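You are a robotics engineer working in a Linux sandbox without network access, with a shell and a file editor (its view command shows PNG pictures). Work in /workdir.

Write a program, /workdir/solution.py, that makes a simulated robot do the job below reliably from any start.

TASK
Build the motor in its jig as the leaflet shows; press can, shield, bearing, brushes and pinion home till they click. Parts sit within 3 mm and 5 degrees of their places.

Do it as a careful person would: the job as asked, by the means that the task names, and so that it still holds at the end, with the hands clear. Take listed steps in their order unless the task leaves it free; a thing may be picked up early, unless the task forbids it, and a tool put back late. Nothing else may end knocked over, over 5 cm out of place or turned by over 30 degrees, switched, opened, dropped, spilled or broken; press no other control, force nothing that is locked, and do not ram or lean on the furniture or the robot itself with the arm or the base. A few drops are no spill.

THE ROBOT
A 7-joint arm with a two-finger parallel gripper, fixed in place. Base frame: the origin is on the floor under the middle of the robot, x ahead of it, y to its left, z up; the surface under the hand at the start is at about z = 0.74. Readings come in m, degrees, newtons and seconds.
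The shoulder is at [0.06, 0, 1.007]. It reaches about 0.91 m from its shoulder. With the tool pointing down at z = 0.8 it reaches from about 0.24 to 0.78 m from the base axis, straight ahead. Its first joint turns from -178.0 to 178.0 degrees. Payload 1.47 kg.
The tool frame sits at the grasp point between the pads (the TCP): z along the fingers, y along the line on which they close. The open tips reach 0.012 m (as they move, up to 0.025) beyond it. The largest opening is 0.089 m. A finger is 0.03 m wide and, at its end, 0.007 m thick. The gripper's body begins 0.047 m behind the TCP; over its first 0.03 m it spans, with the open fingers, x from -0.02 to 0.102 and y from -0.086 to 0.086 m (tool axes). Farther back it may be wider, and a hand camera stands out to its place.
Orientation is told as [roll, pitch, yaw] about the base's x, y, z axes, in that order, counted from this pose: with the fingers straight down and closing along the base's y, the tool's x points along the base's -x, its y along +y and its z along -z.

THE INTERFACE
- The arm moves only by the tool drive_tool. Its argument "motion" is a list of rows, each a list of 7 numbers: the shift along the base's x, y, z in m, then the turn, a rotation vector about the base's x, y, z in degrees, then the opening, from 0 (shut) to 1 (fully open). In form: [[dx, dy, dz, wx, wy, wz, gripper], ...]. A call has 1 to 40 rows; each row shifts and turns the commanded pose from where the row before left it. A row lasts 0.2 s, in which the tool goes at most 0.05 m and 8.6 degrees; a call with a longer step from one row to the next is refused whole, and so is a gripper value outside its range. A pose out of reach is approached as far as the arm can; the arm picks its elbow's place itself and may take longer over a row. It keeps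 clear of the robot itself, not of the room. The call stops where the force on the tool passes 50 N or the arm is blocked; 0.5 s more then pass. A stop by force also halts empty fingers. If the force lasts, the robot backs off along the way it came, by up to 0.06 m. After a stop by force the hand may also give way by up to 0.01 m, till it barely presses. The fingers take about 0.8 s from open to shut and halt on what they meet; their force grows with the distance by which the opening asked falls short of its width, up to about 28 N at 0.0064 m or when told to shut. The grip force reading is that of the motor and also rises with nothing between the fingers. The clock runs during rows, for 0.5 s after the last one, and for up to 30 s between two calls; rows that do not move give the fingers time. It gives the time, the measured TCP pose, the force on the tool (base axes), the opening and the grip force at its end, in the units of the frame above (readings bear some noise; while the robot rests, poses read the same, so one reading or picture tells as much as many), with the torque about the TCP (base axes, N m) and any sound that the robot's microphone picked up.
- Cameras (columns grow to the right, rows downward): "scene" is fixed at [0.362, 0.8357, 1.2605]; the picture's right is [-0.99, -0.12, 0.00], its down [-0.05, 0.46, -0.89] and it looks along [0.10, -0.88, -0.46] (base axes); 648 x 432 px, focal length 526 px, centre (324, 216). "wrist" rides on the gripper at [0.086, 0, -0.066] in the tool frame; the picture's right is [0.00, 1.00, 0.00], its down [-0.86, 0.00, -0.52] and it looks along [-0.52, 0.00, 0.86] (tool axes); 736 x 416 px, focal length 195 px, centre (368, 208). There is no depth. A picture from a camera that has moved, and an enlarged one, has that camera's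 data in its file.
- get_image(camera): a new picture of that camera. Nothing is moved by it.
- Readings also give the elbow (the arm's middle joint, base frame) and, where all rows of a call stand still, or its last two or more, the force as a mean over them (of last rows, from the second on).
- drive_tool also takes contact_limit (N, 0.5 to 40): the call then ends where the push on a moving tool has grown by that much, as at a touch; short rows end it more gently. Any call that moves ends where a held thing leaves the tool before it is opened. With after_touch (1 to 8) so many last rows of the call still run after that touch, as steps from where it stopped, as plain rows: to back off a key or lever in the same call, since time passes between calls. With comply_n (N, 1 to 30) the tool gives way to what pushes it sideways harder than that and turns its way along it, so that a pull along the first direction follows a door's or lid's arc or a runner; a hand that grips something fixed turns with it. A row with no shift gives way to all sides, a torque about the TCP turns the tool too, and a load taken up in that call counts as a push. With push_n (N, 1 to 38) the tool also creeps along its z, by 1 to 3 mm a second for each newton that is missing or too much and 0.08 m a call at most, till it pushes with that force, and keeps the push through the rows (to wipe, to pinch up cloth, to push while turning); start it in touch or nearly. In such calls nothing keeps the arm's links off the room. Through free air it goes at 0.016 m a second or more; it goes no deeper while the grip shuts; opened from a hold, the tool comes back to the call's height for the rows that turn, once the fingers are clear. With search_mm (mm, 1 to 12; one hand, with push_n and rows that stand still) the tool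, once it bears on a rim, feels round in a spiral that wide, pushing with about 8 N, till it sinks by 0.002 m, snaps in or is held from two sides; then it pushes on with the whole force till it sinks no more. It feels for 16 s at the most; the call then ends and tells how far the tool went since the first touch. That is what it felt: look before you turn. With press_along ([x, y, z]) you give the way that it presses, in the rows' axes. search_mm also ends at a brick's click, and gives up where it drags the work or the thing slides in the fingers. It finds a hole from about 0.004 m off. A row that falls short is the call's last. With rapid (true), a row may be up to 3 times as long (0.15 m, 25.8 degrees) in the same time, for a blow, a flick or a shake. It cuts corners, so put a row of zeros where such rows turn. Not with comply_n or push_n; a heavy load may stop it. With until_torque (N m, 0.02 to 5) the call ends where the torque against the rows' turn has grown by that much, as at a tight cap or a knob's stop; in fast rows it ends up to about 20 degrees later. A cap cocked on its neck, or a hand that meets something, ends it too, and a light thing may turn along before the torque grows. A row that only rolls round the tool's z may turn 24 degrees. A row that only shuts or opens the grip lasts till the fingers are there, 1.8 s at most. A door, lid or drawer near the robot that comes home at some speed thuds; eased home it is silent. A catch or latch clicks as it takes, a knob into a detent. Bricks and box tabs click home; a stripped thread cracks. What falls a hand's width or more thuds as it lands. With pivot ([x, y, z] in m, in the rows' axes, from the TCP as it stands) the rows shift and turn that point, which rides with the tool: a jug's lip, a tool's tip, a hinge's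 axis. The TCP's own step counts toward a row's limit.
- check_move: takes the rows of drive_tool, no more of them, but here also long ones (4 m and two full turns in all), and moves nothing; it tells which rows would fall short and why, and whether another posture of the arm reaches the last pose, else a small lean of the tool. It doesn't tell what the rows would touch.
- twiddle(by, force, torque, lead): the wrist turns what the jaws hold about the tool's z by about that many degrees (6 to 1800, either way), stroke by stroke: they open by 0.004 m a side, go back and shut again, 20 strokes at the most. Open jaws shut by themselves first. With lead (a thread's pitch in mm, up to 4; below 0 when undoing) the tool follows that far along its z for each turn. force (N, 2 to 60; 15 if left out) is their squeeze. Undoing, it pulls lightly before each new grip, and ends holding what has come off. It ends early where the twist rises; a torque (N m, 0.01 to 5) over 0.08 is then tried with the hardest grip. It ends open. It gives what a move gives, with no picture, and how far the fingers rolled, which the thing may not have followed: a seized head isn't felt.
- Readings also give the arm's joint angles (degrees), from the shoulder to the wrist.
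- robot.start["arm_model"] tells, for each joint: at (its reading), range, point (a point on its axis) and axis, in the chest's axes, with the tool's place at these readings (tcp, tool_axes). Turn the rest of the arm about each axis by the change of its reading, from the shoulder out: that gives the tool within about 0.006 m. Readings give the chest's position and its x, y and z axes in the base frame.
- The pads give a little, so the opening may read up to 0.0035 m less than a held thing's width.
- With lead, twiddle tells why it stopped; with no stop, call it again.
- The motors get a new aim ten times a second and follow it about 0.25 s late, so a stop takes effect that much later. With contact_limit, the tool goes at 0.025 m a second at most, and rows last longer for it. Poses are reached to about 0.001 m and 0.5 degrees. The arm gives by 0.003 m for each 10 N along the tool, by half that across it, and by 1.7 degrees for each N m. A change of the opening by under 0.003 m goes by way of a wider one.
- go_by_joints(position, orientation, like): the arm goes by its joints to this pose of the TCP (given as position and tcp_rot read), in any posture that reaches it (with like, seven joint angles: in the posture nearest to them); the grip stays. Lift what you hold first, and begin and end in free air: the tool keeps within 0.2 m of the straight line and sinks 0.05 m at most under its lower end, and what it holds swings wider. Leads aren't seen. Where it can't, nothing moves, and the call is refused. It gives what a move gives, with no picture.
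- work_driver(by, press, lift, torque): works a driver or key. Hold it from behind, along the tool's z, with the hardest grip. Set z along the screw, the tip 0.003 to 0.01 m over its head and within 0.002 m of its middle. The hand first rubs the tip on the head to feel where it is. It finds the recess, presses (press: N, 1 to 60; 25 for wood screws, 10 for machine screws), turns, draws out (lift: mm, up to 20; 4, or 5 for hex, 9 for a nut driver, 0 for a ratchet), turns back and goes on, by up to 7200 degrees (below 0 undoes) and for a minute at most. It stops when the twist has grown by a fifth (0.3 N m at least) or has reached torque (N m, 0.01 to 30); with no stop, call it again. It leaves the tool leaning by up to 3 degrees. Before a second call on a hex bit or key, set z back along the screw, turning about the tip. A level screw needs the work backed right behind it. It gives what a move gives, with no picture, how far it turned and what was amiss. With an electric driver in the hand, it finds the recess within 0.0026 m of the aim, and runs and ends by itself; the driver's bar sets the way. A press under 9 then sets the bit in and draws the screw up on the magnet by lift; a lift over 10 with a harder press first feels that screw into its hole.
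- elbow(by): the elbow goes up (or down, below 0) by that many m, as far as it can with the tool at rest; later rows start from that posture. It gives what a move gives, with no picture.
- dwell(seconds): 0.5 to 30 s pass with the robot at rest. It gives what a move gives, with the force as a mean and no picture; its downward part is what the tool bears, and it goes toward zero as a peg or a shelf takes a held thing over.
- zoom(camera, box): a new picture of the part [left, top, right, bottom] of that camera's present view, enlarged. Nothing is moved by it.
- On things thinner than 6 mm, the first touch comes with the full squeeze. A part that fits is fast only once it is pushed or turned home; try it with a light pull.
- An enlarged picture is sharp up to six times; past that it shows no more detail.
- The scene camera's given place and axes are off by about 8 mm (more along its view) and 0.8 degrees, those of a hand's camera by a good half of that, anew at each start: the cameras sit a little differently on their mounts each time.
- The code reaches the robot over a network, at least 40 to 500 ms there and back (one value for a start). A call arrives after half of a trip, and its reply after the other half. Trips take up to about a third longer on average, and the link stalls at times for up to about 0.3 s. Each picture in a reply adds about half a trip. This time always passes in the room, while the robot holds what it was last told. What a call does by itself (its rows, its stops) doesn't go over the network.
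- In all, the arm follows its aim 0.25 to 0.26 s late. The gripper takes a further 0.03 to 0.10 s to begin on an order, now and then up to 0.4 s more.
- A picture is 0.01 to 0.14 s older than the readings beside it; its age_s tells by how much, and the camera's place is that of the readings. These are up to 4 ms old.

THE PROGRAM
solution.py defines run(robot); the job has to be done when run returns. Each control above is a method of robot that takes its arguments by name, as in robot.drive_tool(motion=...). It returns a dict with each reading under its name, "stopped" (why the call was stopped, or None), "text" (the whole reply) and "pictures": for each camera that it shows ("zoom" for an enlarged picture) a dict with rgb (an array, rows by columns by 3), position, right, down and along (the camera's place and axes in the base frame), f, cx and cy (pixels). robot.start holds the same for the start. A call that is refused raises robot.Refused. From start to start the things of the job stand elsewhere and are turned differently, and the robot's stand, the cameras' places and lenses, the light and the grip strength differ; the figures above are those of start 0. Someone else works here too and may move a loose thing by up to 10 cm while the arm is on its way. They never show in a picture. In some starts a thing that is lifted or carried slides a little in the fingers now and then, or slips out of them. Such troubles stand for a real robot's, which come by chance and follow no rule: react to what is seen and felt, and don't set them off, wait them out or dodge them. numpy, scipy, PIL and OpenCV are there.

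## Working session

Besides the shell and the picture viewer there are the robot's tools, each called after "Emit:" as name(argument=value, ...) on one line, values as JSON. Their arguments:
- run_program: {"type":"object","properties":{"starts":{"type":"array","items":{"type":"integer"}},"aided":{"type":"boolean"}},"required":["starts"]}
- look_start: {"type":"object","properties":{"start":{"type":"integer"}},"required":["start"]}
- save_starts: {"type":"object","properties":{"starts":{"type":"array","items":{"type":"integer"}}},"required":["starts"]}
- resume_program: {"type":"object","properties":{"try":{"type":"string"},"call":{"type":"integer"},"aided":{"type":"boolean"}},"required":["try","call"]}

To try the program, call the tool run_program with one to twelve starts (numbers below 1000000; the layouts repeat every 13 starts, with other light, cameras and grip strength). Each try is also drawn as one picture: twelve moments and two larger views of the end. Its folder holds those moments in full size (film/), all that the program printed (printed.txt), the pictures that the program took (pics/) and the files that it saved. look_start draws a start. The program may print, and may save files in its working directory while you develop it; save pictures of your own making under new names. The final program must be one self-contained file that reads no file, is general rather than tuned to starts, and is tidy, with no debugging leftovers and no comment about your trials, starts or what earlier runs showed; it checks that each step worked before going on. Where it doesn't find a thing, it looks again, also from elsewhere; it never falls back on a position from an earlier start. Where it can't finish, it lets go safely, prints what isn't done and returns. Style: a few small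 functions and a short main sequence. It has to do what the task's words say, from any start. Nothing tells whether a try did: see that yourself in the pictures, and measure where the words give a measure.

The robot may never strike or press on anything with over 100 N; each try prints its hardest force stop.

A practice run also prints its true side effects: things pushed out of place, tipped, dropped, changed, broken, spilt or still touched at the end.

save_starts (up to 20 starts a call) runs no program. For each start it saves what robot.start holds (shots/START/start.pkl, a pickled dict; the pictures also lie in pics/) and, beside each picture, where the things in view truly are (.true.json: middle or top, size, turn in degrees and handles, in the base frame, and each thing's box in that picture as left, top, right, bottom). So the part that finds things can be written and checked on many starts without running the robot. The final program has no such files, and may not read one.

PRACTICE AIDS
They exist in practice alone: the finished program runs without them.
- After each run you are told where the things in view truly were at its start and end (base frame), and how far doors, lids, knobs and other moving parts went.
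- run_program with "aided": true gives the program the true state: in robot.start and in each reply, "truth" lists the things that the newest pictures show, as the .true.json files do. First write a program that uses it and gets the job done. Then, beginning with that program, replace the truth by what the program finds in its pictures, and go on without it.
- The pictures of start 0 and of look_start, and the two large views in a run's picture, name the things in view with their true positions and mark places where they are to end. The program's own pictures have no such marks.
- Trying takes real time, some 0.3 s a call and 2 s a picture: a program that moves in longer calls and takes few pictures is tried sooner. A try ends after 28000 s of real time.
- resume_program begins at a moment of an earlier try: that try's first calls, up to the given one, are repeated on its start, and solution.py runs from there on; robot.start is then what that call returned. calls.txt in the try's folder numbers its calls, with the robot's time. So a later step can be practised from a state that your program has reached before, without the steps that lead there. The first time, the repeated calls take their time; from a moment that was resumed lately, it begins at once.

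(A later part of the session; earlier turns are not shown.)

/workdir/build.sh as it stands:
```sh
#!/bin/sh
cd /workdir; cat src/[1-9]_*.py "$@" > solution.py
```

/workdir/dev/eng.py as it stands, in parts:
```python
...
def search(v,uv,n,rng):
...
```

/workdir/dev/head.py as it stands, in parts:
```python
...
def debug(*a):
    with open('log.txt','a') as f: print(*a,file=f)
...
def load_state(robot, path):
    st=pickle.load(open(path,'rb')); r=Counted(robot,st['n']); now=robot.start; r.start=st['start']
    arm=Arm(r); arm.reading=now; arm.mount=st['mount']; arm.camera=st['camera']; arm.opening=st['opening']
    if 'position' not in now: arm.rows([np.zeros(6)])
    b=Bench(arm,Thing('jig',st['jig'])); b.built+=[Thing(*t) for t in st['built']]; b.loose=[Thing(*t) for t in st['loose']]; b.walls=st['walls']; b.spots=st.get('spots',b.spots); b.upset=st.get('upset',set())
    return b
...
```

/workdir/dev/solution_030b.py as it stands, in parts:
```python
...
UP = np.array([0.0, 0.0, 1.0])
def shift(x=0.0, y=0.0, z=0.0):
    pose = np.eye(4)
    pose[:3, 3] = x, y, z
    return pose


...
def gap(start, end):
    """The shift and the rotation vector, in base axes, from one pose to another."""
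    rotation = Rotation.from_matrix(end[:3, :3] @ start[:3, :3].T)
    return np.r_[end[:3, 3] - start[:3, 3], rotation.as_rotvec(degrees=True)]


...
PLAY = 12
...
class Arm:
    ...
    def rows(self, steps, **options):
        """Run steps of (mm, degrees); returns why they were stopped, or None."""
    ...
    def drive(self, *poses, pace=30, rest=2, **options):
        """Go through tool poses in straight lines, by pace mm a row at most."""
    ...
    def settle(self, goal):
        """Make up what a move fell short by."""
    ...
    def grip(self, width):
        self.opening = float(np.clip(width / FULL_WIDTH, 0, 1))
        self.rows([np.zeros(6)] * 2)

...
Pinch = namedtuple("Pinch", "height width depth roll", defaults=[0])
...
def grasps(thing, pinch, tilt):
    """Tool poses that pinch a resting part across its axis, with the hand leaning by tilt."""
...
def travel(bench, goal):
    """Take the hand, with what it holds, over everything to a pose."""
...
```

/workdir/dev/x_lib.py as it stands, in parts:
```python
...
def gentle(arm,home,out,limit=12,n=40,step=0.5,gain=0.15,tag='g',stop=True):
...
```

```bash
cd /workdir && grep -h HEARD runs/*/log.txt | sed 's/.*HEARD//' | sort | uniq -c; grep -l 'pop, snap\|snap, snap' runs/*/log.txt runs/*/texts.txt runs/*/printed.txt 2>/dev/null; python3 dev/summ.py 019 021 | cut -c1-700; cat > dev/tail_x.py <<'E'
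def run(robot):
    b=load_state(robot,'/workdir/runs/030_start27/state_191.pkl'); arm=b.arm; arm.opening=0.
    top=arm.tool; home=shift(z=-5.1)@arm.tool
    for lift in 9,14,22:
        arm.drive(shift(z=lift)@home,pace=1); debug('lift',lift,gap(home,arm.tool),arm.reading['mean force'])
        arm.drive(shift(z=3)@home,pace=1,contact_limit=4)
        gentle(arm,home,UP,limit=8)
        if arm.clicked: break
E
./build.sh dev/head.py dev/x_lib.py dev/tail_x.py
```

```text
      5  pop
      1  pop, snap
    136  snap
     19  snap, pop
      1  snap, snap
      4  thud
runs/017_start1/log.txt
runs/019_start5/log.txt
runs/017_start1/texts.txt
runs/019_start5/texts.txt
019_start1 | cap@47 | armature@73 t45 slid[-2.9, -0.1, -0.8, -0.0, 0.6, -0.0] !!the armature did not go home [554, 149, 879] | armature@113 t45 slid[-0.1, 0.5, -3.0, 0.3, -0.1, -0.0] !!the armature did not go home [553, 163, 882] | armature@156 t45 | brush@181 *snap slid[0.0, -0.0, -0.7, 2.1, -0.0, 0.1] | brush@200 *snap | can@221 *snap | spacer@243 t15 | shield@263 slid[0.3, 0.3, 0.3, 1.0, -3.3, 0.1] !!the shield slipped out of the fingers [540, 152, 927] | shield@286 !!the shield was not found [470, 150, 1046] | shield@359 !!the shield was not found [470, 150, 1046] | shield@431 !!the shield was not found [470, 150, 1046] | shield@503 !!the shield was not found [471, 150, 1045] | shield@58

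019_start5 | cap@49 MOVE:armature | cap@67 | armature@100 MOVE:armature | armature@119 t40 slid[2.6, 0.9, -6.0, 0.8, -1.3, 0.0] slid[-0.6, 0.1, -3.7, -0.3, 0.1, 0.0] !!the armature did not go home [569, 144, 883] | armature@160 t40 slid[-0.3, 0.0, -3.7, 0.4, 0.4, 0.0] slid[1.2, 0.8, -4.8, 0.3, -1.0, 0.0] slid[-0.9, -0.2, 8.8, -0.4, 0.9, -0.0] | brush@200 *snap | brush@230 *snap | can@253 t15 *snap | spacer@277 t15 | shield@298 slid[0.5, 0.2, -0.1, 0.8, -2.8, 0.0] *snap+pop *snap slid[-0.2, -0.0, 3.3, 0.2, 0.4, 0.2] | bearing@330 *pop+snap | pinion@352 *snap END cpu 62

021_start13 | cap@44 p0.6 | armature@65 MOVE:armature t15 | armature@82 !!the armature is no longer where it was [406, -148, 827] | armature@90 t40 p0.0 | brush@111 *snap p0.3 | brush@134 *snap p-1.9 | can@159 *snap p-0.1 | spacer@178 t15 p-0.6 | shield@198 p1.4 *snap T-0.5 | bearing@230 *snap p-0.2 | pinion@254 *snap p-0.6 END cpu 31

021_start14 | cap@44 p0.0 | armature@67 t45 p-0.1 | brush@85 *snap p0.8 | brush@107 *snap p-0.7 | can@126 !!the can is no longer where it was [424, 68, 869] | can@135 slid[0.5, 0.1, -3.5, 0.2, -0.5, 0.3] *snap p0.1 | spacer@157 t15 p-0.7 | shield@175 !!a move was stopped in row 8: the held thing left the tool; the command[626, 121, 892] | shield@192 MOVE:pinion !!a move was stopped in row 14: the held thing left the tool; the comman[544, -20, 842] | shield@207 MOVE:pinion | shield@224 MOVE:bearing | shield@240 MOVE:pinion | shield@258 MOVE:pinion | shield@274 MOVE:pinion | shield@290 MOVE:pinion END cpu 308

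021_start15 | cap@47 p0.4 | armature@72 t45 p16.8 F-0.6 | brush@95 *snap p0.3 | brush@119 *snap p-0.7 | can@144 *snap p-0.4 | spacer@164 t15 p-0.7 | shield@187 t15 *snap+pop p-0.3 T-1.1 T-0.9 T-1.1 !!the shield could not be pressed home [588, 151, 944] | shield@224 seat?0.82 T-0.8 T-1.0 T-0.9 !!the shield could not be pressed home [589, 150, 946] | shield@249 seat?0.82 T-0.8 T-0.8 T-0.9 !!the shield could not be pressed home [589, 150, 945] | shield@284 seat?0.82 T-0.8 T-1.0 T-0.9 !!the shield could not be pressed home [590, 149, 945] | shield@321 seat?0.83 T-1.0 T-1.1 T-0.9 !!the shield could not be pressed home [590, 150, 945] | shield@356 seat?0.83 T-0.9 T-1.0 T-1.0 !!the shield could not

021_start16 | cap@45 p0.3 | armature@67 MOVE:armature | armature@86 t40 p-0.5 | brush@106 *snap p1.0 | brush@125 *snap p-1.4 | can@146 t15 *snap p0.2 | spacer@166 t15 p-0.2 | shield@190 !!the shield is not in the fingers [573, -111, 767] | shield@203 p2.0 *snap+pop T0.7 T0.5 T0.3 !!the shield could not be pressed home [589, 150, 940] | shield@239 seat?0.82 T0.5 T0.7 T0.7 !!the shield could not be pressed home [589, 149, 943] | shield@263 seat?0.82 T0.7 T0.8 T0.5 !!the shield could not be pressed home [590, 150, 941] | shield@295 seat?0.83 T0.5 T0.6 T0.6 !!the shield could not be pressed home [590, 150, 942] | shield@329 seat?0.82 T0.6 T0.5 T0.6 !!the shield could not be pressed home [589, 14

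021_start17 | cap@45 p0.3 | armature@65 t45 p-0.3 | brush@89 *snap p0.2 | brush@109 *snap p-1.0 | can@131 *snap p-0.1 | spacer@152 t15 p-0.2 | shield@172 *snap+pop p-0.4 T-0.4 T-0.6 T-0.6 !!the shield could not be pressed home [540, 101, 946] | shield@211 seat?0.86 T-0.5 T-0.7 T-0.9 !!the shield could not be pressed home [538, 100, 946] | shield@235 seat?0.85 T-0.7 T-0.5 T-0.8 !!the shield could not be pressed home [539, 100, 945] | shield@268 seat?0.85 T-0.6 T-0.7 T-0.7 !!the shield could not be pressed home [539, 100, 945] | shield@300 seat?0.85 T-0.8 T-0.8 T-0.5 !!the shield could not be pressed home [539, 101, 944] | shield@335 seat?0.86 T-0.7 T-0.6 T-0.4 !!the shield could not be presse

021_start19 | cap@45 p7.0 T0.8 | armature@75 MOVE:bearing | armature@93 MOVE:brush !!a move was stopped in row 40: the held thing left the tool; the comman[405, 478, 842] | armature@111 MOVE:spacer !!the spacer is no longer where it was [420, 285, 794] | armature@120 MOVE:can | armature@138 MOVE:pinion !!a move was stopped in row 29: the held thing left the tool; the comman[364, 301, 810] | armature@157 MOVE:bearing | armature@175 MOVE:bearing | armature@193 MOVE:bearing END cpu 142
```

Emit:
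resume_program(try="034_start27", call=296)

```text
start 27: the program ran to its end; ended at 607 s after 57 calls; force stops 0; side effects: dc shield is still touched; picture: runs/036_start27/film.png
truly, at the start (base frame, m): brush end cap middle [0.457, 0.281, 0.76], turned -123.0 degrees; wound armature middle [0.662, 0.245, 0.759], turned -165.0 degrees; brass spacer middle [0.506, -0.155, 0.745], turned 3.0 degrees; motor can middle [0.425, 0.067, 0.77], turned 136.0 degrees; front shield middle [0.675, 0.088, 0.749], turned -140.0 degrees; front bearing middle [0.381, 0.174, 0.745], turned -145.0 degrees; brush cartridge middle [0.607, 0.007, 0.747], turned 13.0 degrees; brush cartridge middle [0.586, -0.087, 0.747], turned -2.0 degrees; motor pinion middle [0.547, 0.045, 0.748], turned 100.0 degrees
truly, at the end (base frame, m): brush end cap middle [0.54, 0.15, 0.78], turned 90.0 degrees; wound armature middle [0.54, 0.15, 0.827], turned -172.0 degrees; brass spacer middle [0.54, 0.15, 0.857], turned 93.0 degrees; motor can middle [0.54, 0.15, 0.824], turned -90.0 degrees; front shield middle [0.54, 0.15, 0.859], turned -89.0 degrees; front bearing middle [0.381, 0.174, 0.745], turned -145.0 degrees; brush cartridge middle [0.54, 0.181, 0.783], turned -180.0 degrees; brush cartridge middle [0.54, 0.119, 0.783], turned 0.0 degrees; motor pinion middle [0.547, 0.045, 0.748], turned 100.0 degrees; armature stand middle [0.54, 0.385, 0.756], turned -90.0 degrees; leaflet middle [0.899, 0.017, 0.873], turned -86.0 degrees
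```

```bash
cd /workdir && cat $(ls -d runs/* | tail -1)/log.txt
```

```text
lift 9 [-0.4  0.1  8.7  0.   0.   0. ] [0.38, 0.05, -4.75]
g 0 [-0.1 -0.2  2.3  0.   0.   0. ] [-0.52 -0.14 -4.23] [ 0.01 -0.02 -0.03] 
g 1 [ 0.2 -0.3  1.7  0.   0.   0. ] [-0.39  0.06 -4.22] [ 0.04 -0.02 -0.01] 
g 2 [ 0.2 -0.2  1.5  0.   0.   0. ] [ 0.04  0.15 -3.89] [ 0.   -0.01  0.  ] 
g 3 [ 0.1 -0.3  1.5  0.   0.   0. ] [-0.3   0.   -3.61] [-0.01 -0.02 -0.01] 
g 4 [ 0.2 -0.2  1.4  0.   0.   0. ] [-0.55  0.01 -1.38] [ 0.01 -0.03 -0.04] 
g 5 [ 0.2 -0.2  1.4  0.   0.   0. ] [-0.3  -0.2  -0.76] [ 0.02 -0.01 -0.01] 
g 6 [ 0.2 -0.2  1.3  0.   0.   0. ] [-0.7  -0.38  2.01] [0.   0.05 0.03] 
g 7 [ 0.2 -0.2  1.2  0.   0.   0. ] [-0.47  0.2   2.58] [-0.01  0.    0.  ] 
g 8 [0.2 0.1 0.8 0.  0.  0. ] [-0.56 -0.3   3.94] [0.03 0.06 0.03] 
g 9 [0.2 0.1 0.8 0.  0.  0. ] [-0.47 -0.11  3.67] [-0.03  0.04  0.03] 
g 10 [0.2 0.1 0.8 0.  0.  0. ] [-0.25 -0.15  3.56] [0.03 0.03 0.01] 
g 11 [-0.3  0.  -0.1  0.  -0.  -0.1] [-1.   -0.69  4.84] [ 0.01  0.03 -0.03] 
g 12 [-0.3  0.  -0.1  0.  -0.  -0.1] [-0.97 -0.63  4.38] [-0.01  0.01 -0.01] 
g 13 [-0.2  0.  -0.1  0.  -0.  -0.1] [-1.9  -0.68  6.2 ] [ 0.03  0.08 -0.02] 
g 14 [-0.2   0.   -0.1   0.1   0.03 -0.1 ] [-2.05 -0.64  6.36] [ 0.    0.04 -0.01] 
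g 15 [-0.3  -0.1  -0.1   0.12 -0.07 -0.1 ] [-2.43  0.21  7.68] [ 0.    0.09 -0.06] 
g 16 [-0.3  -0.1  -0.1   0.15 -0.17 -0.1 ] [-0.36  0.01  7.07] [ 0.01  0.06 -0.01] 
g 17 [-0.3  -0.1  -0.1   0.18 -0.26 -0.  ] [-1.23 -0.27  8.71] [ 0.05  0.07 -0.01] 
lift 14 [-1.7 -0.9  7.   0.   0.   0. ] [-0.02, 0.26, -4.28]
g 0 [-0.5   0.8   2.6  -0.18  0.26  0.  ] [-0.33 -0.79 -4.42] [-0.07  0.01 -0.01] 
g 1 [-0.5   0.8   2.4  -0.05  0.19  0.  ] [ 0.13 -0.3  -4.28] [-0.05  0.   -0.02] 
g 2 [-0.5   0.6   1.6  -0.05  0.19  0.  ] [ 0.05 -0.27 -4.15] [-0.02 -0.01  0.  ] 
g 3 [-0.5   0.6   1.4  -0.05  0.19  0.  ] [-0.22 -0.3  -3.66] [-0.02 -0.03 -0.01] 
g 4 [-0.4   0.5   1.2  -0.05  0.19  0.  ] [-0.45 -0.44 -0.93] [-0.02  0.    0.01] 
g 5 [-0.5   0.5   1.2  -0.05  0.19  0.  ] [-0.03 -0.27 -0.83] [ 0.01 -0.01 -0.01] 
g 6 [-0.4   0.5   1.1  -0.05  0.19  0.  ] [-0.85 -0.47  1.54] [-0.01  0.01  0.  ] 
g 7 [-0.6   0.6   1.   -0.05  0.19  0.  ] [-0.25 -0.19  2.2 ] [ 0.01 -0.03  0.01] 
g 8 [-0.6   0.6   1.   -0.05  0.19  0.  ] [ 0.62 -0.24  2.39] [-0.01  0.    0.03] 
g 9 [-0.6   0.6   0.6  -0.05  0.19  0.  ] [-0.19 -0.06  3.94] [ 0.02 -0.02  0.  ] 
g 10 [-0.9   0.2   0.1   0.02  0.32 -0.  ] [-0.82 -0.78  3.57] [0.05 0.04 0.  ] 
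g 11 [-0.8   0.2   0.1   0.02  0.32 -0.  ] [-0.9  -0.87  3.48] [0.02 0.01 0.03] 
g 12 [-0.7   0.2   0.1   0.02  0.32 -0.  ] [-3.28 -0.59  5.42] [ 0.04  0.07 -0.01] 
g 13 [-0.7   0.2   0.1   0.04  0.22 -0.  ] [-1.05 -0.46  4.73] [ 0.03  0.06 -0.01] 
g 14 [-0.7   0.3   0.1   0.04  0.22 -0.  ] [-1.95 -0.94  6.55] [ 0.05  0.07 -0.02] 
g 15 [-0.8   0.2   0.1   0.1   0.03 -0.  ] [0.71 0.93 5.29] [0.02 0.07 0.  ] 
g 16 [-0.7   0.3   0.1   0.07  0.12 -0.  ] [-3.09 -0.82  8.39] [ 0.02  0.02 -0.01] 
lift 22 [-1.6   0.   17.5  -0.05  0.19  0.  ] [0.12, 0.12, -4.62]
g 0 [-0.1   0.1   2.4  -0.07 -0.12 -0.1 ] [-0.53  0.19 -3.9 ] [ 0.05  0.02 -0.02] 
g 1 [-0.1   0.1   2.4  -0.07 -0.12  0.  ] [-0.19  0.41 -4.6 ] [0.03 0.04 0.03] 
g 2 [-0.1   0.3   1.8  -0.17 -0.15 -0.1 ] [-0.42  0.35 -4.36] [ 0.05  0.05 -0.04] 
g 3 [-0.1   0.3   1.6  -0.14 -0.25  0.  ] [-0.31  0.03 -3.67] [ 0.02 -0.04 -0.03] 
g 4 [-0.1   0.4   1.4  -0.14 -0.25  0.  ] [-0.7   0.34 -1.11] [0.02 0.   0.03] 
g 5 [-0.2   0.4   1.4  -0.14 -0.25 -0.1 ] [-0.36  0.24 -0.64] [ 0.03 -0.01  0.01] 
g 6 [-0.3  -0.1   1.3   0.08 -0.29 -0.1 ] [-0.44  0.97  0.82] [ 0.09  0.02 -0.02] 
g 7 [-0.2   0.1   1.1  -0.04 -0.22 -0.1 ] [-0.27  0.47  2.11] [ 0.05 -0.01  0.02] 
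g 8 [-0.2   0.1   1.1  -0.14 -0.25  0.  ] [-0.37  0.43  2.26] [0.03 0.01 0.  ] 
g 9 [-0.2   0.    1.1  -0.14 -0.25  0.  ] [-0.3   0.16  2.17] [ 0.03 -0.01  0.02] 
g 10 [-0.8  -0.2   0.3  -0.04 -0.22 -0.1 ] [-2.19 -0.79  3.95] [ 0.08 -0.01  0.01] 
g 11 [-0.9  -0.4   0.2   0.08 -0.29 -0.1 ] [-1.76 -0.36  4.62] [0.11 0.02 0.  ] 
g 12 [-0.8  -0.4   0.2  -0.02 -0.32 -0.1 ] [-1.81 -0.58  4.4 ] [ 0.08 -0.03 -0.04] 
g 13 [-0.9  -0.3   0.2  -0.02 -0.32 -0.1 ] [-0.11 -0.47  5.84] [0.04 0.05 0.04] 
g 14 [-0.9  -0.3   0.2  -0.02 -0.32 -0.1 ] [-0.32 -0.45  5.73] [ 0.05  0.03 -0.01] 
g 15 [-0.8  -0.3   0.2  -0.02 -0.32 -0.1 ] [-3.08 -0.87  8.2 ] [ 0.02  0.04 -0.02] 
```

```bash
cd /workdir && sed -n '/STATE shield/,/STATE pinion/p' runs/019_start5/log.txt | grep -v '  id' | cut -c1-170; python3 - <<'E'
import re
def show(run,a,b):
    print(run)
    for l in open(f'/workdir/runs/{run}/texts.txt'):
        n=int(l.split()[0])
        if a<=n<=b:
            g=lambda k:(re.search(k+r': (.*?)(\\n|"|\'$)',l) or [0,''])[1]
            print(n,l.split()[1],g('clock'),g('position'),g('tcp_rot'),g('wrist_force'),g('width'),g('heard'),'STOP' if 'stopped' in l else '')
show('019_start5',314,330)
E
grep -B25 -A8 'snap, snap' runs/017_start1/log.txt | cut -c1-150; grep -B12 -A6 'HEARD' runs/016_start1/log.txt | cut -c1-150 | tail -42
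```

```text
STATE shield 298 t 610.7 cpu 58
confirm shield 0.8 [-0.08 -0.05 -0.08 -0.   -0.01 -0.16]
grip shield 56.8 tilt 0 [ 0.27  0.07  0.42  0.06 -0.62 -0.04]
sight shield 0.68 [-0.08 -0.07  0.07  0.07  0.18  0.17] 0.68 [-0.24 -0.1  -0.06  0.05  0.31  0.13]
hover [-0.04 -0.26 -0.21  0.05 -0.45  0.11]
   [320] STOP stopped in row 19: the force on the tool changed by as much as was asked; the commanded pose now lies on the row's line, as far along as the tool got
pressed [ 0.26 -0.36  1.89 -0.01  0.16 -0.29] [-1.0, -0.2, 1.1]
sight shield 0.73 [ 0.46  0.2  -0.11  0.78 -2.75  0.02] 0.73 [ 0.72  0.26  0.07  0.85 -3.05  0.08]
miss shield 1.9 0
sight shield 0.7 [ 0.02  0.07 -0.    0.08 -0.31  0.05] 0.7 [ 0.02  0.06 -0.01  0.08 -0.31  0.05]
hover [ 0.25 -0.11 -0.01  0.06  0.1   0.18]
   [325] STOP stopped in row 25: the force on the tool changed by as much as was asked; the commanded pose now lies on the row's line, as far along as the tool got
   [326] HEARD snap, pop
felt [-1.25  0.29 -1.21 -0.42 -0.03  0.3 ] _torque: [-0.06, -0.1, 0.03]
width: 0.0568
grasp_force: 25.0
joint angles: [8.4, 22.9, 8.6, 101.9, -3.9, 58.4, 3.4]
elbow: [0.2185, 0.0286, 1.2552]
joints allow a turn about the tool's z of: [180.0, -210.0]
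the tool went since the first touch: [-0.0016, 0.0006, -0.0016]
chest position: [-0.0001, -0.0001, 1.007]
chest axes: [[1.0, 0.0, 0.0], [0.0, 1.0, 0.0001], [0.0, -0.0001, 1.0]]
heard: snap, pop
   [327] HEARD snap
pressed [-0.45  0.39 -3.31 -0.35 -0.32  0.  ] [-1.6, -5.0, 18.1]
sight shield 0.7 [-0.16 -0.    3.34  0.22  0.36  0.23] 0.71 [-0.32 -0.03  3.23  0.2   0.49  0.3 ]
miss shield 0.5 2
STATE bearing 330 t 689.4 cpu 60
confirm bearing 0.81 [ 0.1  -0.15 -0.   -0.02 -0.   -0.  ]
grip bearing 21.9 tilt 0 [ 0.33 -0.34  0.21  0.22 -0.1  -0.  ]
sight bearing 0.79 [ 0.16  0.04 -0.38 -0.15  0.32 -0.  ] 0.79 [ 0.81  0.15  0.21 -0.11 -0.12 -0.  ]
hover [ 0.39 -0.26 -0.28  0.25 -0.    0.2 ]
   [349] STOP stopped in row 21: the force on the tool changed by as much as was asked; the commanded pose now lies on the row's line, as far along as the tool got
   [349] HEARD pop, snap
pressed [ 0.39  0.14 -1.18 -0.24 -0.13 -0.  ] [-0.7, -0.3, 1.9]
sight bearing 0.75 [ 0.12 -0.24  1.1   0.21 -0.22  0.  ] 0.74 [ 0.33 -0.19  1.27  0.25 -0.42  0.  ]
miss bearing 0.6 1
STATE pinion 352 t 733.9 cpu 61
019_start5
314 drive_tool 640.3 [0.5897, 0.1503, 0.942] [-0.4, 0.0, -165.0] [0.3, -0.4, -0.5] 0.0568  
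315 zoom       
316 drive_tool 642.1 [0.5891, 0.1493, 0.9261] [-0.7, 0.5, -165.0] [-0.1, 1.0, -0.9] 0.0568  
317 drive_tool 643.5 [0.5909, 0.1499, 0.9277] [-0.4, 0.1, -165.0] [0.2, -0.4, 0.1] 0.0568  
318 drive_tool 644.8 [0.5901, 0.1497, 0.9267] [-0.4, 0.8, -165.0] [-0.5, 0.3, -0.3] 0.0568  
319 drive_tool 648.1 [0.591, 0.1514, 0.8895] [-0.4, 0.1, -164.9] [0.5, 0.6, -0.9] 0.0568  
320 drive_tool 652.6 [0.5904, 0.1496, 0.8788] [-0.5, 0.2, -165.4] [-1.0, -0.2, 1.1] 0.0568  STOP
321 zoom       
322 drive_tool 657.6 [0.59, 0.1496, 0.9254] [-0.5, -2.2, -165.0] [-0.3, -0.2, -0.7] 0.0568  
323 zoom       
324 drive_tool 659.4 [0.5914, 0.15, 0.927] [-0.5, -2.9, -165.0] [-0.2, 0.4, -0.5] 0.0568  
325 drive_tool 665.2 [0.5911, 0.1495, 0.8788] [-0.5, -2.9, -165.5] [0.5, -0.4, -0.5] 0.0568  STOP
326 drive_tool 682.3 [0.5899, 0.1504, 0.8758] [0.0, -2.9, -164.9] [4.3, -3.0, 6.3] 0.0568 snap, pop 
327 drive_tool 685.2 [0.5907, 0.1505, 0.8737] [0.0, -2.6, -165.2] [-1.6, -5.0, 18.1] 0.0568 snap 
328 zoom       
329 drive_tool 687.5 [0.5909, 0.1503, 0.8738] [0.0, -2.6, -165.3] [-0.3, -0.3, 0.1] 0.0692  
330 drive_tool 689.4 [0.5853, 0.1539, 0.9002] [-0.8, -3.2, -164.8] [0.2, 0.2, -0.2] 0.0692  
  creep [ 0.39 -0.71  0.47  0.    0.06  0.09] [-1.89 -0.32  5.6 ] 14.0
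  creep [ 0.54 -0.7   0.37  0.03 -0.03  0.09] [-1.98 -0.42  7.8 ] 14.0
  creep [ 0.88 -0.69  0.27  0.06 -0.13  0.09] [-2.54 -0.43  9.2 ] 14.0
  loose 0.58 [ 0.04 -0.28 -0.12 -0.05 -1.64 -0.  ]
home spacer 0.58 [ 0.02 -0.3   0.08 -0.01 -0.87 -0.  ] armature 0.41 [ 0.45  0.34  0.13  0.32  0.23 -0.  ]
part [ 0.82 -0.4   0.19 -0.18  0.71  0.09]
opened [ 0.72 -0.4   0.19 -0.18  0.71  0.09]
after 0.68 [-0.75 -0.27  0.83 -0.03  0.31  0.09]
STATE spacer 353
pregrasp shield 0.87 [ 0.55  0.21  0.14 -0.01  0.01  0.35]
down [ 1.1   0.58  0.54 -0.18  0.11 -0.14]
settled [-0.    0.98 -0.46  0.3  -0.14 -0.14]
grip 56.9 27.5 [ 0.2   0.98 -0.16  0.19 -0.23 -0.14] [0.1, 0.5, -1.0]
hover [-0.32 -0.25 -0.4   0.08  0.2   0.13]
  loose 0.74 [-0.49 -0.31  0.11  0.04 -0.11 -0.01]
hover shield 0.73 [-0.19 -0.31 -0.14  0.04  0.13 -0.01] armature 0.57 [-0.18  0.01  0.    0.27 -0.08 -0.  ]
in [-0.25 -0.69  9.44 -0.15 -0.22  0.24] [ 0.2  0.1 -0.2]
  creep [-0.15 -0.59  9.24 -0.15 -0.22  0.14] [-0.24 -0.13 -0.82] 56.9
  creep [ 0.05 -0.89  7.64 -0.15 -0.22  0.14] [-0.15  0.24 -0.34] 56.9
  creep [ 0.05 -0.89  7.64 -0.15 -0.22  0.24] [-0.08 -0.2  -0.35] 56.9
  creep [-0.25 -1.69  5.94 -0.15 -0.22  0.14] [ 0.08  0.47 -0.41] 56.9
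  creep [ 0.15 -1.29  5.14 -0.15 -0.22  0.24] [-0.14  0.46 -0.39] 56.9
  creep [ 0.39 -1.02  4.74 -0.22 -0.29  0.24] [-0.19  0.7   1.15] 56.9
  creep [ 0.49 -0.22  3.64 -0.22 -0.29  0.24] [0.   1.54 2.73] 56.9
  creep [ 0.09 -0.32  2.84 -0.22 -0.29  0.24] [0.7  1.58 3.23] 56.9
   [383] HEARD snap, snap
  creep [ 0.25 -0.06  1.24  0.13 -0.22  0.15] [1.31 2.01 2.7 ] 56.9
  creep [ 0.22 -0.09  1.24  0.06 -0.15  0.15] [0.97 1.89 2.35] 56.9
  creep [ 0.15 -0.06  1.24  0.13 -0.22  0.15] [0.76 2.04 3.92] 56.9
  creep [ 0.25 -0.16  1.24  0.13 -0.22  0.25] [-0.85  1.61  7.66] 56.9
  loose 0.76 [ 0.04 -0.32  0.27  0.02 -0.47  0.01]
home shield 0.75 [ 0.12 -0.32  0.21  0.01 -0.37  0.01] armature 0.5 [ 0.14  0.22 -0.25 -0.11  0.14 -0.  ]
part [ 0.12  0.15  1.03 -0.12  0.05  0.23]
opened [0.05 0.12 1.03 0.02 0.19 0.23]
```

```bash
cd /workdir && cat > dev/tail_x.py <<'E'
def run(robot):
    b=load_state(robot,'/workdir/runs/030_start27/state_218.pkl'); arm=b.arm
    part=b.built[5]; pinch=Pinch(44,56.8,14)
    tool=min(grasps(part,pinch,0),key=twist)
    arm.span=pinch.width; arm.grip(pinch.width+PLAY); travel(b,shift(z=70)@tool); arm.drive(tool,pace=8); arm.settle(tool); debug(part.name,gap(tool,arm.tool)); arm.grip(0)
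    debug('gripped',arm.width,arm.reading['mean force'],arm.reading.get('heard'))
    gentle(arm,tool,UP,limit=14)
    for k in range(24):
        st=arm.rows([np.array([0,0,.7,0,0,0.])]+[np.zeros(6)]*2)
        debug('  ',gap(tool,arm.tool)[:3],np.array(arm.reading['mean force']),arm.reading.get('heard') or '')
E
./build.sh dev/head.py dev/x_lib.py dev/tail_x.py
```

```text
(no output)
```

Emit:
resume_program(try="030_start27", call=218)

```text
start 27: the program ran to its end; ended at 489 s after 47 calls; force stops 0; side effects: dc can is still touched; picture: runs/037_start27/film.png
truly, at the start (base frame, m): brush end cap middle [0.457, 0.281, 0.76], turned -123.0 degrees; wound armature middle [0.662, 0.245, 0.759], turned -165.0 degrees; brass spacer middle [0.506, -0.155, 0.745], turned 3.0 degrees; motor can middle [0.425, 0.067, 0.77], turned 136.0 degrees; front shield middle [0.675, 0.088, 0.749], turned -140.0 degrees; front bearing middle [0.381, 0.174, 0.745], turned -145.0 degrees; brush cartridge middle [0.607, 0.007, 0.747], turned 13.0 degrees; brush cartridge middle [0.586, -0.087, 0.747], turned -2.0 degrees; motor pinion middle [0.547, 0.045, 0.748], turned 100.0 degrees
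truly, at the end (base frame, m): brush end cap middle [0.539, 0.15, 0.783], turned 90.0 degrees; wound armature middle [0.536, 0.149, 0.83], turned -172.0 degrees; motor can middle [0.537, 0.149, 0.827], turned -90.0 degrees; front shield middle [0.534, 0.149, 0.862], turned -90.0 degrees; front bearing middle [0.381, 0.174, 0.745], turned -145.0 degrees; brush cartridge middle [0.539, 0.18, 0.787], turned -180.0 degrees; brush cartridge middle [0.539, 0.119, 0.786], turned 0.0 degrees; motor pinion middle [0.547, 0.045, 0.748], turned 100.0 degrees; armature stand middle [0.54, 0.385, 0.756], turned -90.0 degrees; leaflet middle [0.899, 0.017, 0.873], turned -86.0 degrees
```

```bash
cd /workdir && cat $(ls -d runs/* | tail -1)/log.txt
```

```text
can [ 0.18  0.35 -0.31  0.05  0.22 -0.21]
   [223] HEARD snap
gripped 56.599999999999994 [-0.14, -0.12, 0.03] snap
g 0 [ 0.48  0.15 -0.31  0.05  0.22 -0.21] [ 0.06 -0.21  0.07] [-0.04 -0.04  0.02] 
g 1 [ 0.58  0.15 -0.31  0.05  0.22 -0.21] [-0.84 -0.6   2.1 ] [-0.03  0.    0.01] 
g 2 [ 0.58  0.15 -0.31  0.05  0.22 -0.21] [-1.27 -0.3   4.07] [-0.04  0.05  0.  ] 
g 3 [ 0.58  0.15 -0.31  0.05  0.22 -0.21] [-1.7  -0.48  4.35] [ 0.02  0.02 -0.03] 
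g 4 [ 0.48  0.15 -0.31  0.1   0.03 -0.21] [0.47 0.6  4.64] [ 0.01  0.03 -0.02] 
g 5 [ 0.48  0.15 -0.31  0.1   0.03 -0.21] [0.37 0.45 4.79] [ 0.01  0.02 -0.03] 
g 6 [ 0.58  0.15 -0.31  0.07  0.12 -0.21] [-3.59 -1.12  8.18] [0.   0.04 0.04] 
g 7 [ 0.58  0.15 -0.31  0.1   0.03 -0.21] [-0.34  0.42  6.89] [-0.01  0.07  0.01] 
g 8 [ 0.58  0.15 -0.31  0.12 -0.07 -0.21] [-1.62 -0.32  8.32] [-0.01  0.06 -0.03] 
g 9 [ 0.58  0.15 -0.31  0.12 -0.07 -0.21] [-1.33 -0.3   8.73] [ 0.04  0.06 -0.01] 
g 10 [ 0.68  0.15 -0.31  0.12 -0.07 -0.21] [-2.22 -0.42 10.11] [-0.01  0.09  0.02] 
g 11 [ 0.68  0.15 -0.31  0.12 -0.07 -0.21] [-2.44 -0.43 10.16] [ 0.03  0.06 -0.02] 
g 12 [ 0.68  0.15 -0.31  0.15 -0.17 -0.21] [-1.65 -0.63 11.18] [0.03 0.08 0.01] 
g 13 [ 0.68  0.15 -0.31  0.15 -0.17 -0.21] [-1.34 -0.86 11.18] [-0.02  0.08  0.03] 
g 14 [ 0.68  0.15 -0.31  0.17 -0.26 -0.21] [-1.67  0.35 12.51] [ 0.03  0.09 -0.02] 
g 15 [ 0.58  0.15 -0.31  0.23 -0.46 -0.21] [ 0.13  0.31 11.99] [0.04 0.02 0.01] 
g 16 [ 0.58  0.15 -0.31  0.23 -0.46 -0.21] [ 0.14 -0.01 11.51] [0.01 0.04 0.  ] 
g 17 [ 0.68  0.15 -0.31  0.23 -0.46 -0.21] [-1.26 -1.64 14.39] [0.02 0.03 0.01] 
   [ 0.68  0.15 -0.31] [-1.3  -1.53 14.44] 
   [ 0.68  0.15 -0.31] [ 0.42  0.4  11.78] 
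   [ 0.58  0.15 -0.31] [ 1.41  0.28 10.18] 
   [ 0.58  0.15 -0.31] [2.14 0.88 8.13] 
   [ 0.58  0.15 -0.31] [1.98 0.78 7.93] 
   [ 0.48  0.05 -0.31] [3.2  1.29 5.85] 
   [ 0.48  0.05 -0.31] [3.26 0.98 6.34] 
   [ 0.38  0.05 -0.31] [3.18 0.3  4.7 ] 
   [ 0.28  0.05 -0.31] [4.22 0.52 3.53] 
   [ 0.18  0.05 -0.31] [3.07 0.76 2.07] 
   [ 0.08  0.05 -0.31] [4.52 1.04 0.63] 
   [ 0.08  0.05 -0.31] [4.46 0.92 0.4 ] 
   [-0.32 -0.05 -0.31] [5.03 1.54 0.04] 
   [-0.32 -0.05 -0.31] [ 4.84  1.37 -0.18] 
   [-0.82 -0.15  0.09] [ 5.12  1.81 -0.52] 
   [-1.12 -0.35  0.29] [ 4.77  1.99 -2.35] 
   [-1.12 -0.35  0.29] [ 4.56  2.32 -2.2 ] 
   [-2.02 -0.35  0.79] [ 4.18  2.06 -3.15] 
   [-1.92 -0.35  0.79] [ 3.75  1.46 -3.19] 
   [-2.22 -0.35  0.89] [ 3.66  0.96 -4.31] 
   [-2.52 -0.45  0.99] [ 3.64  1.28 -4.87] 
   [-3.42 -0.75  1.49] [ 2.8   1.17 -5.26] 
   [-3.42 -0.75  1.49] [ 2.86  0.95 -5.25] 
   [-3.02 -0.35  3.29] [ 0.45  0.02 -9.93] 
```

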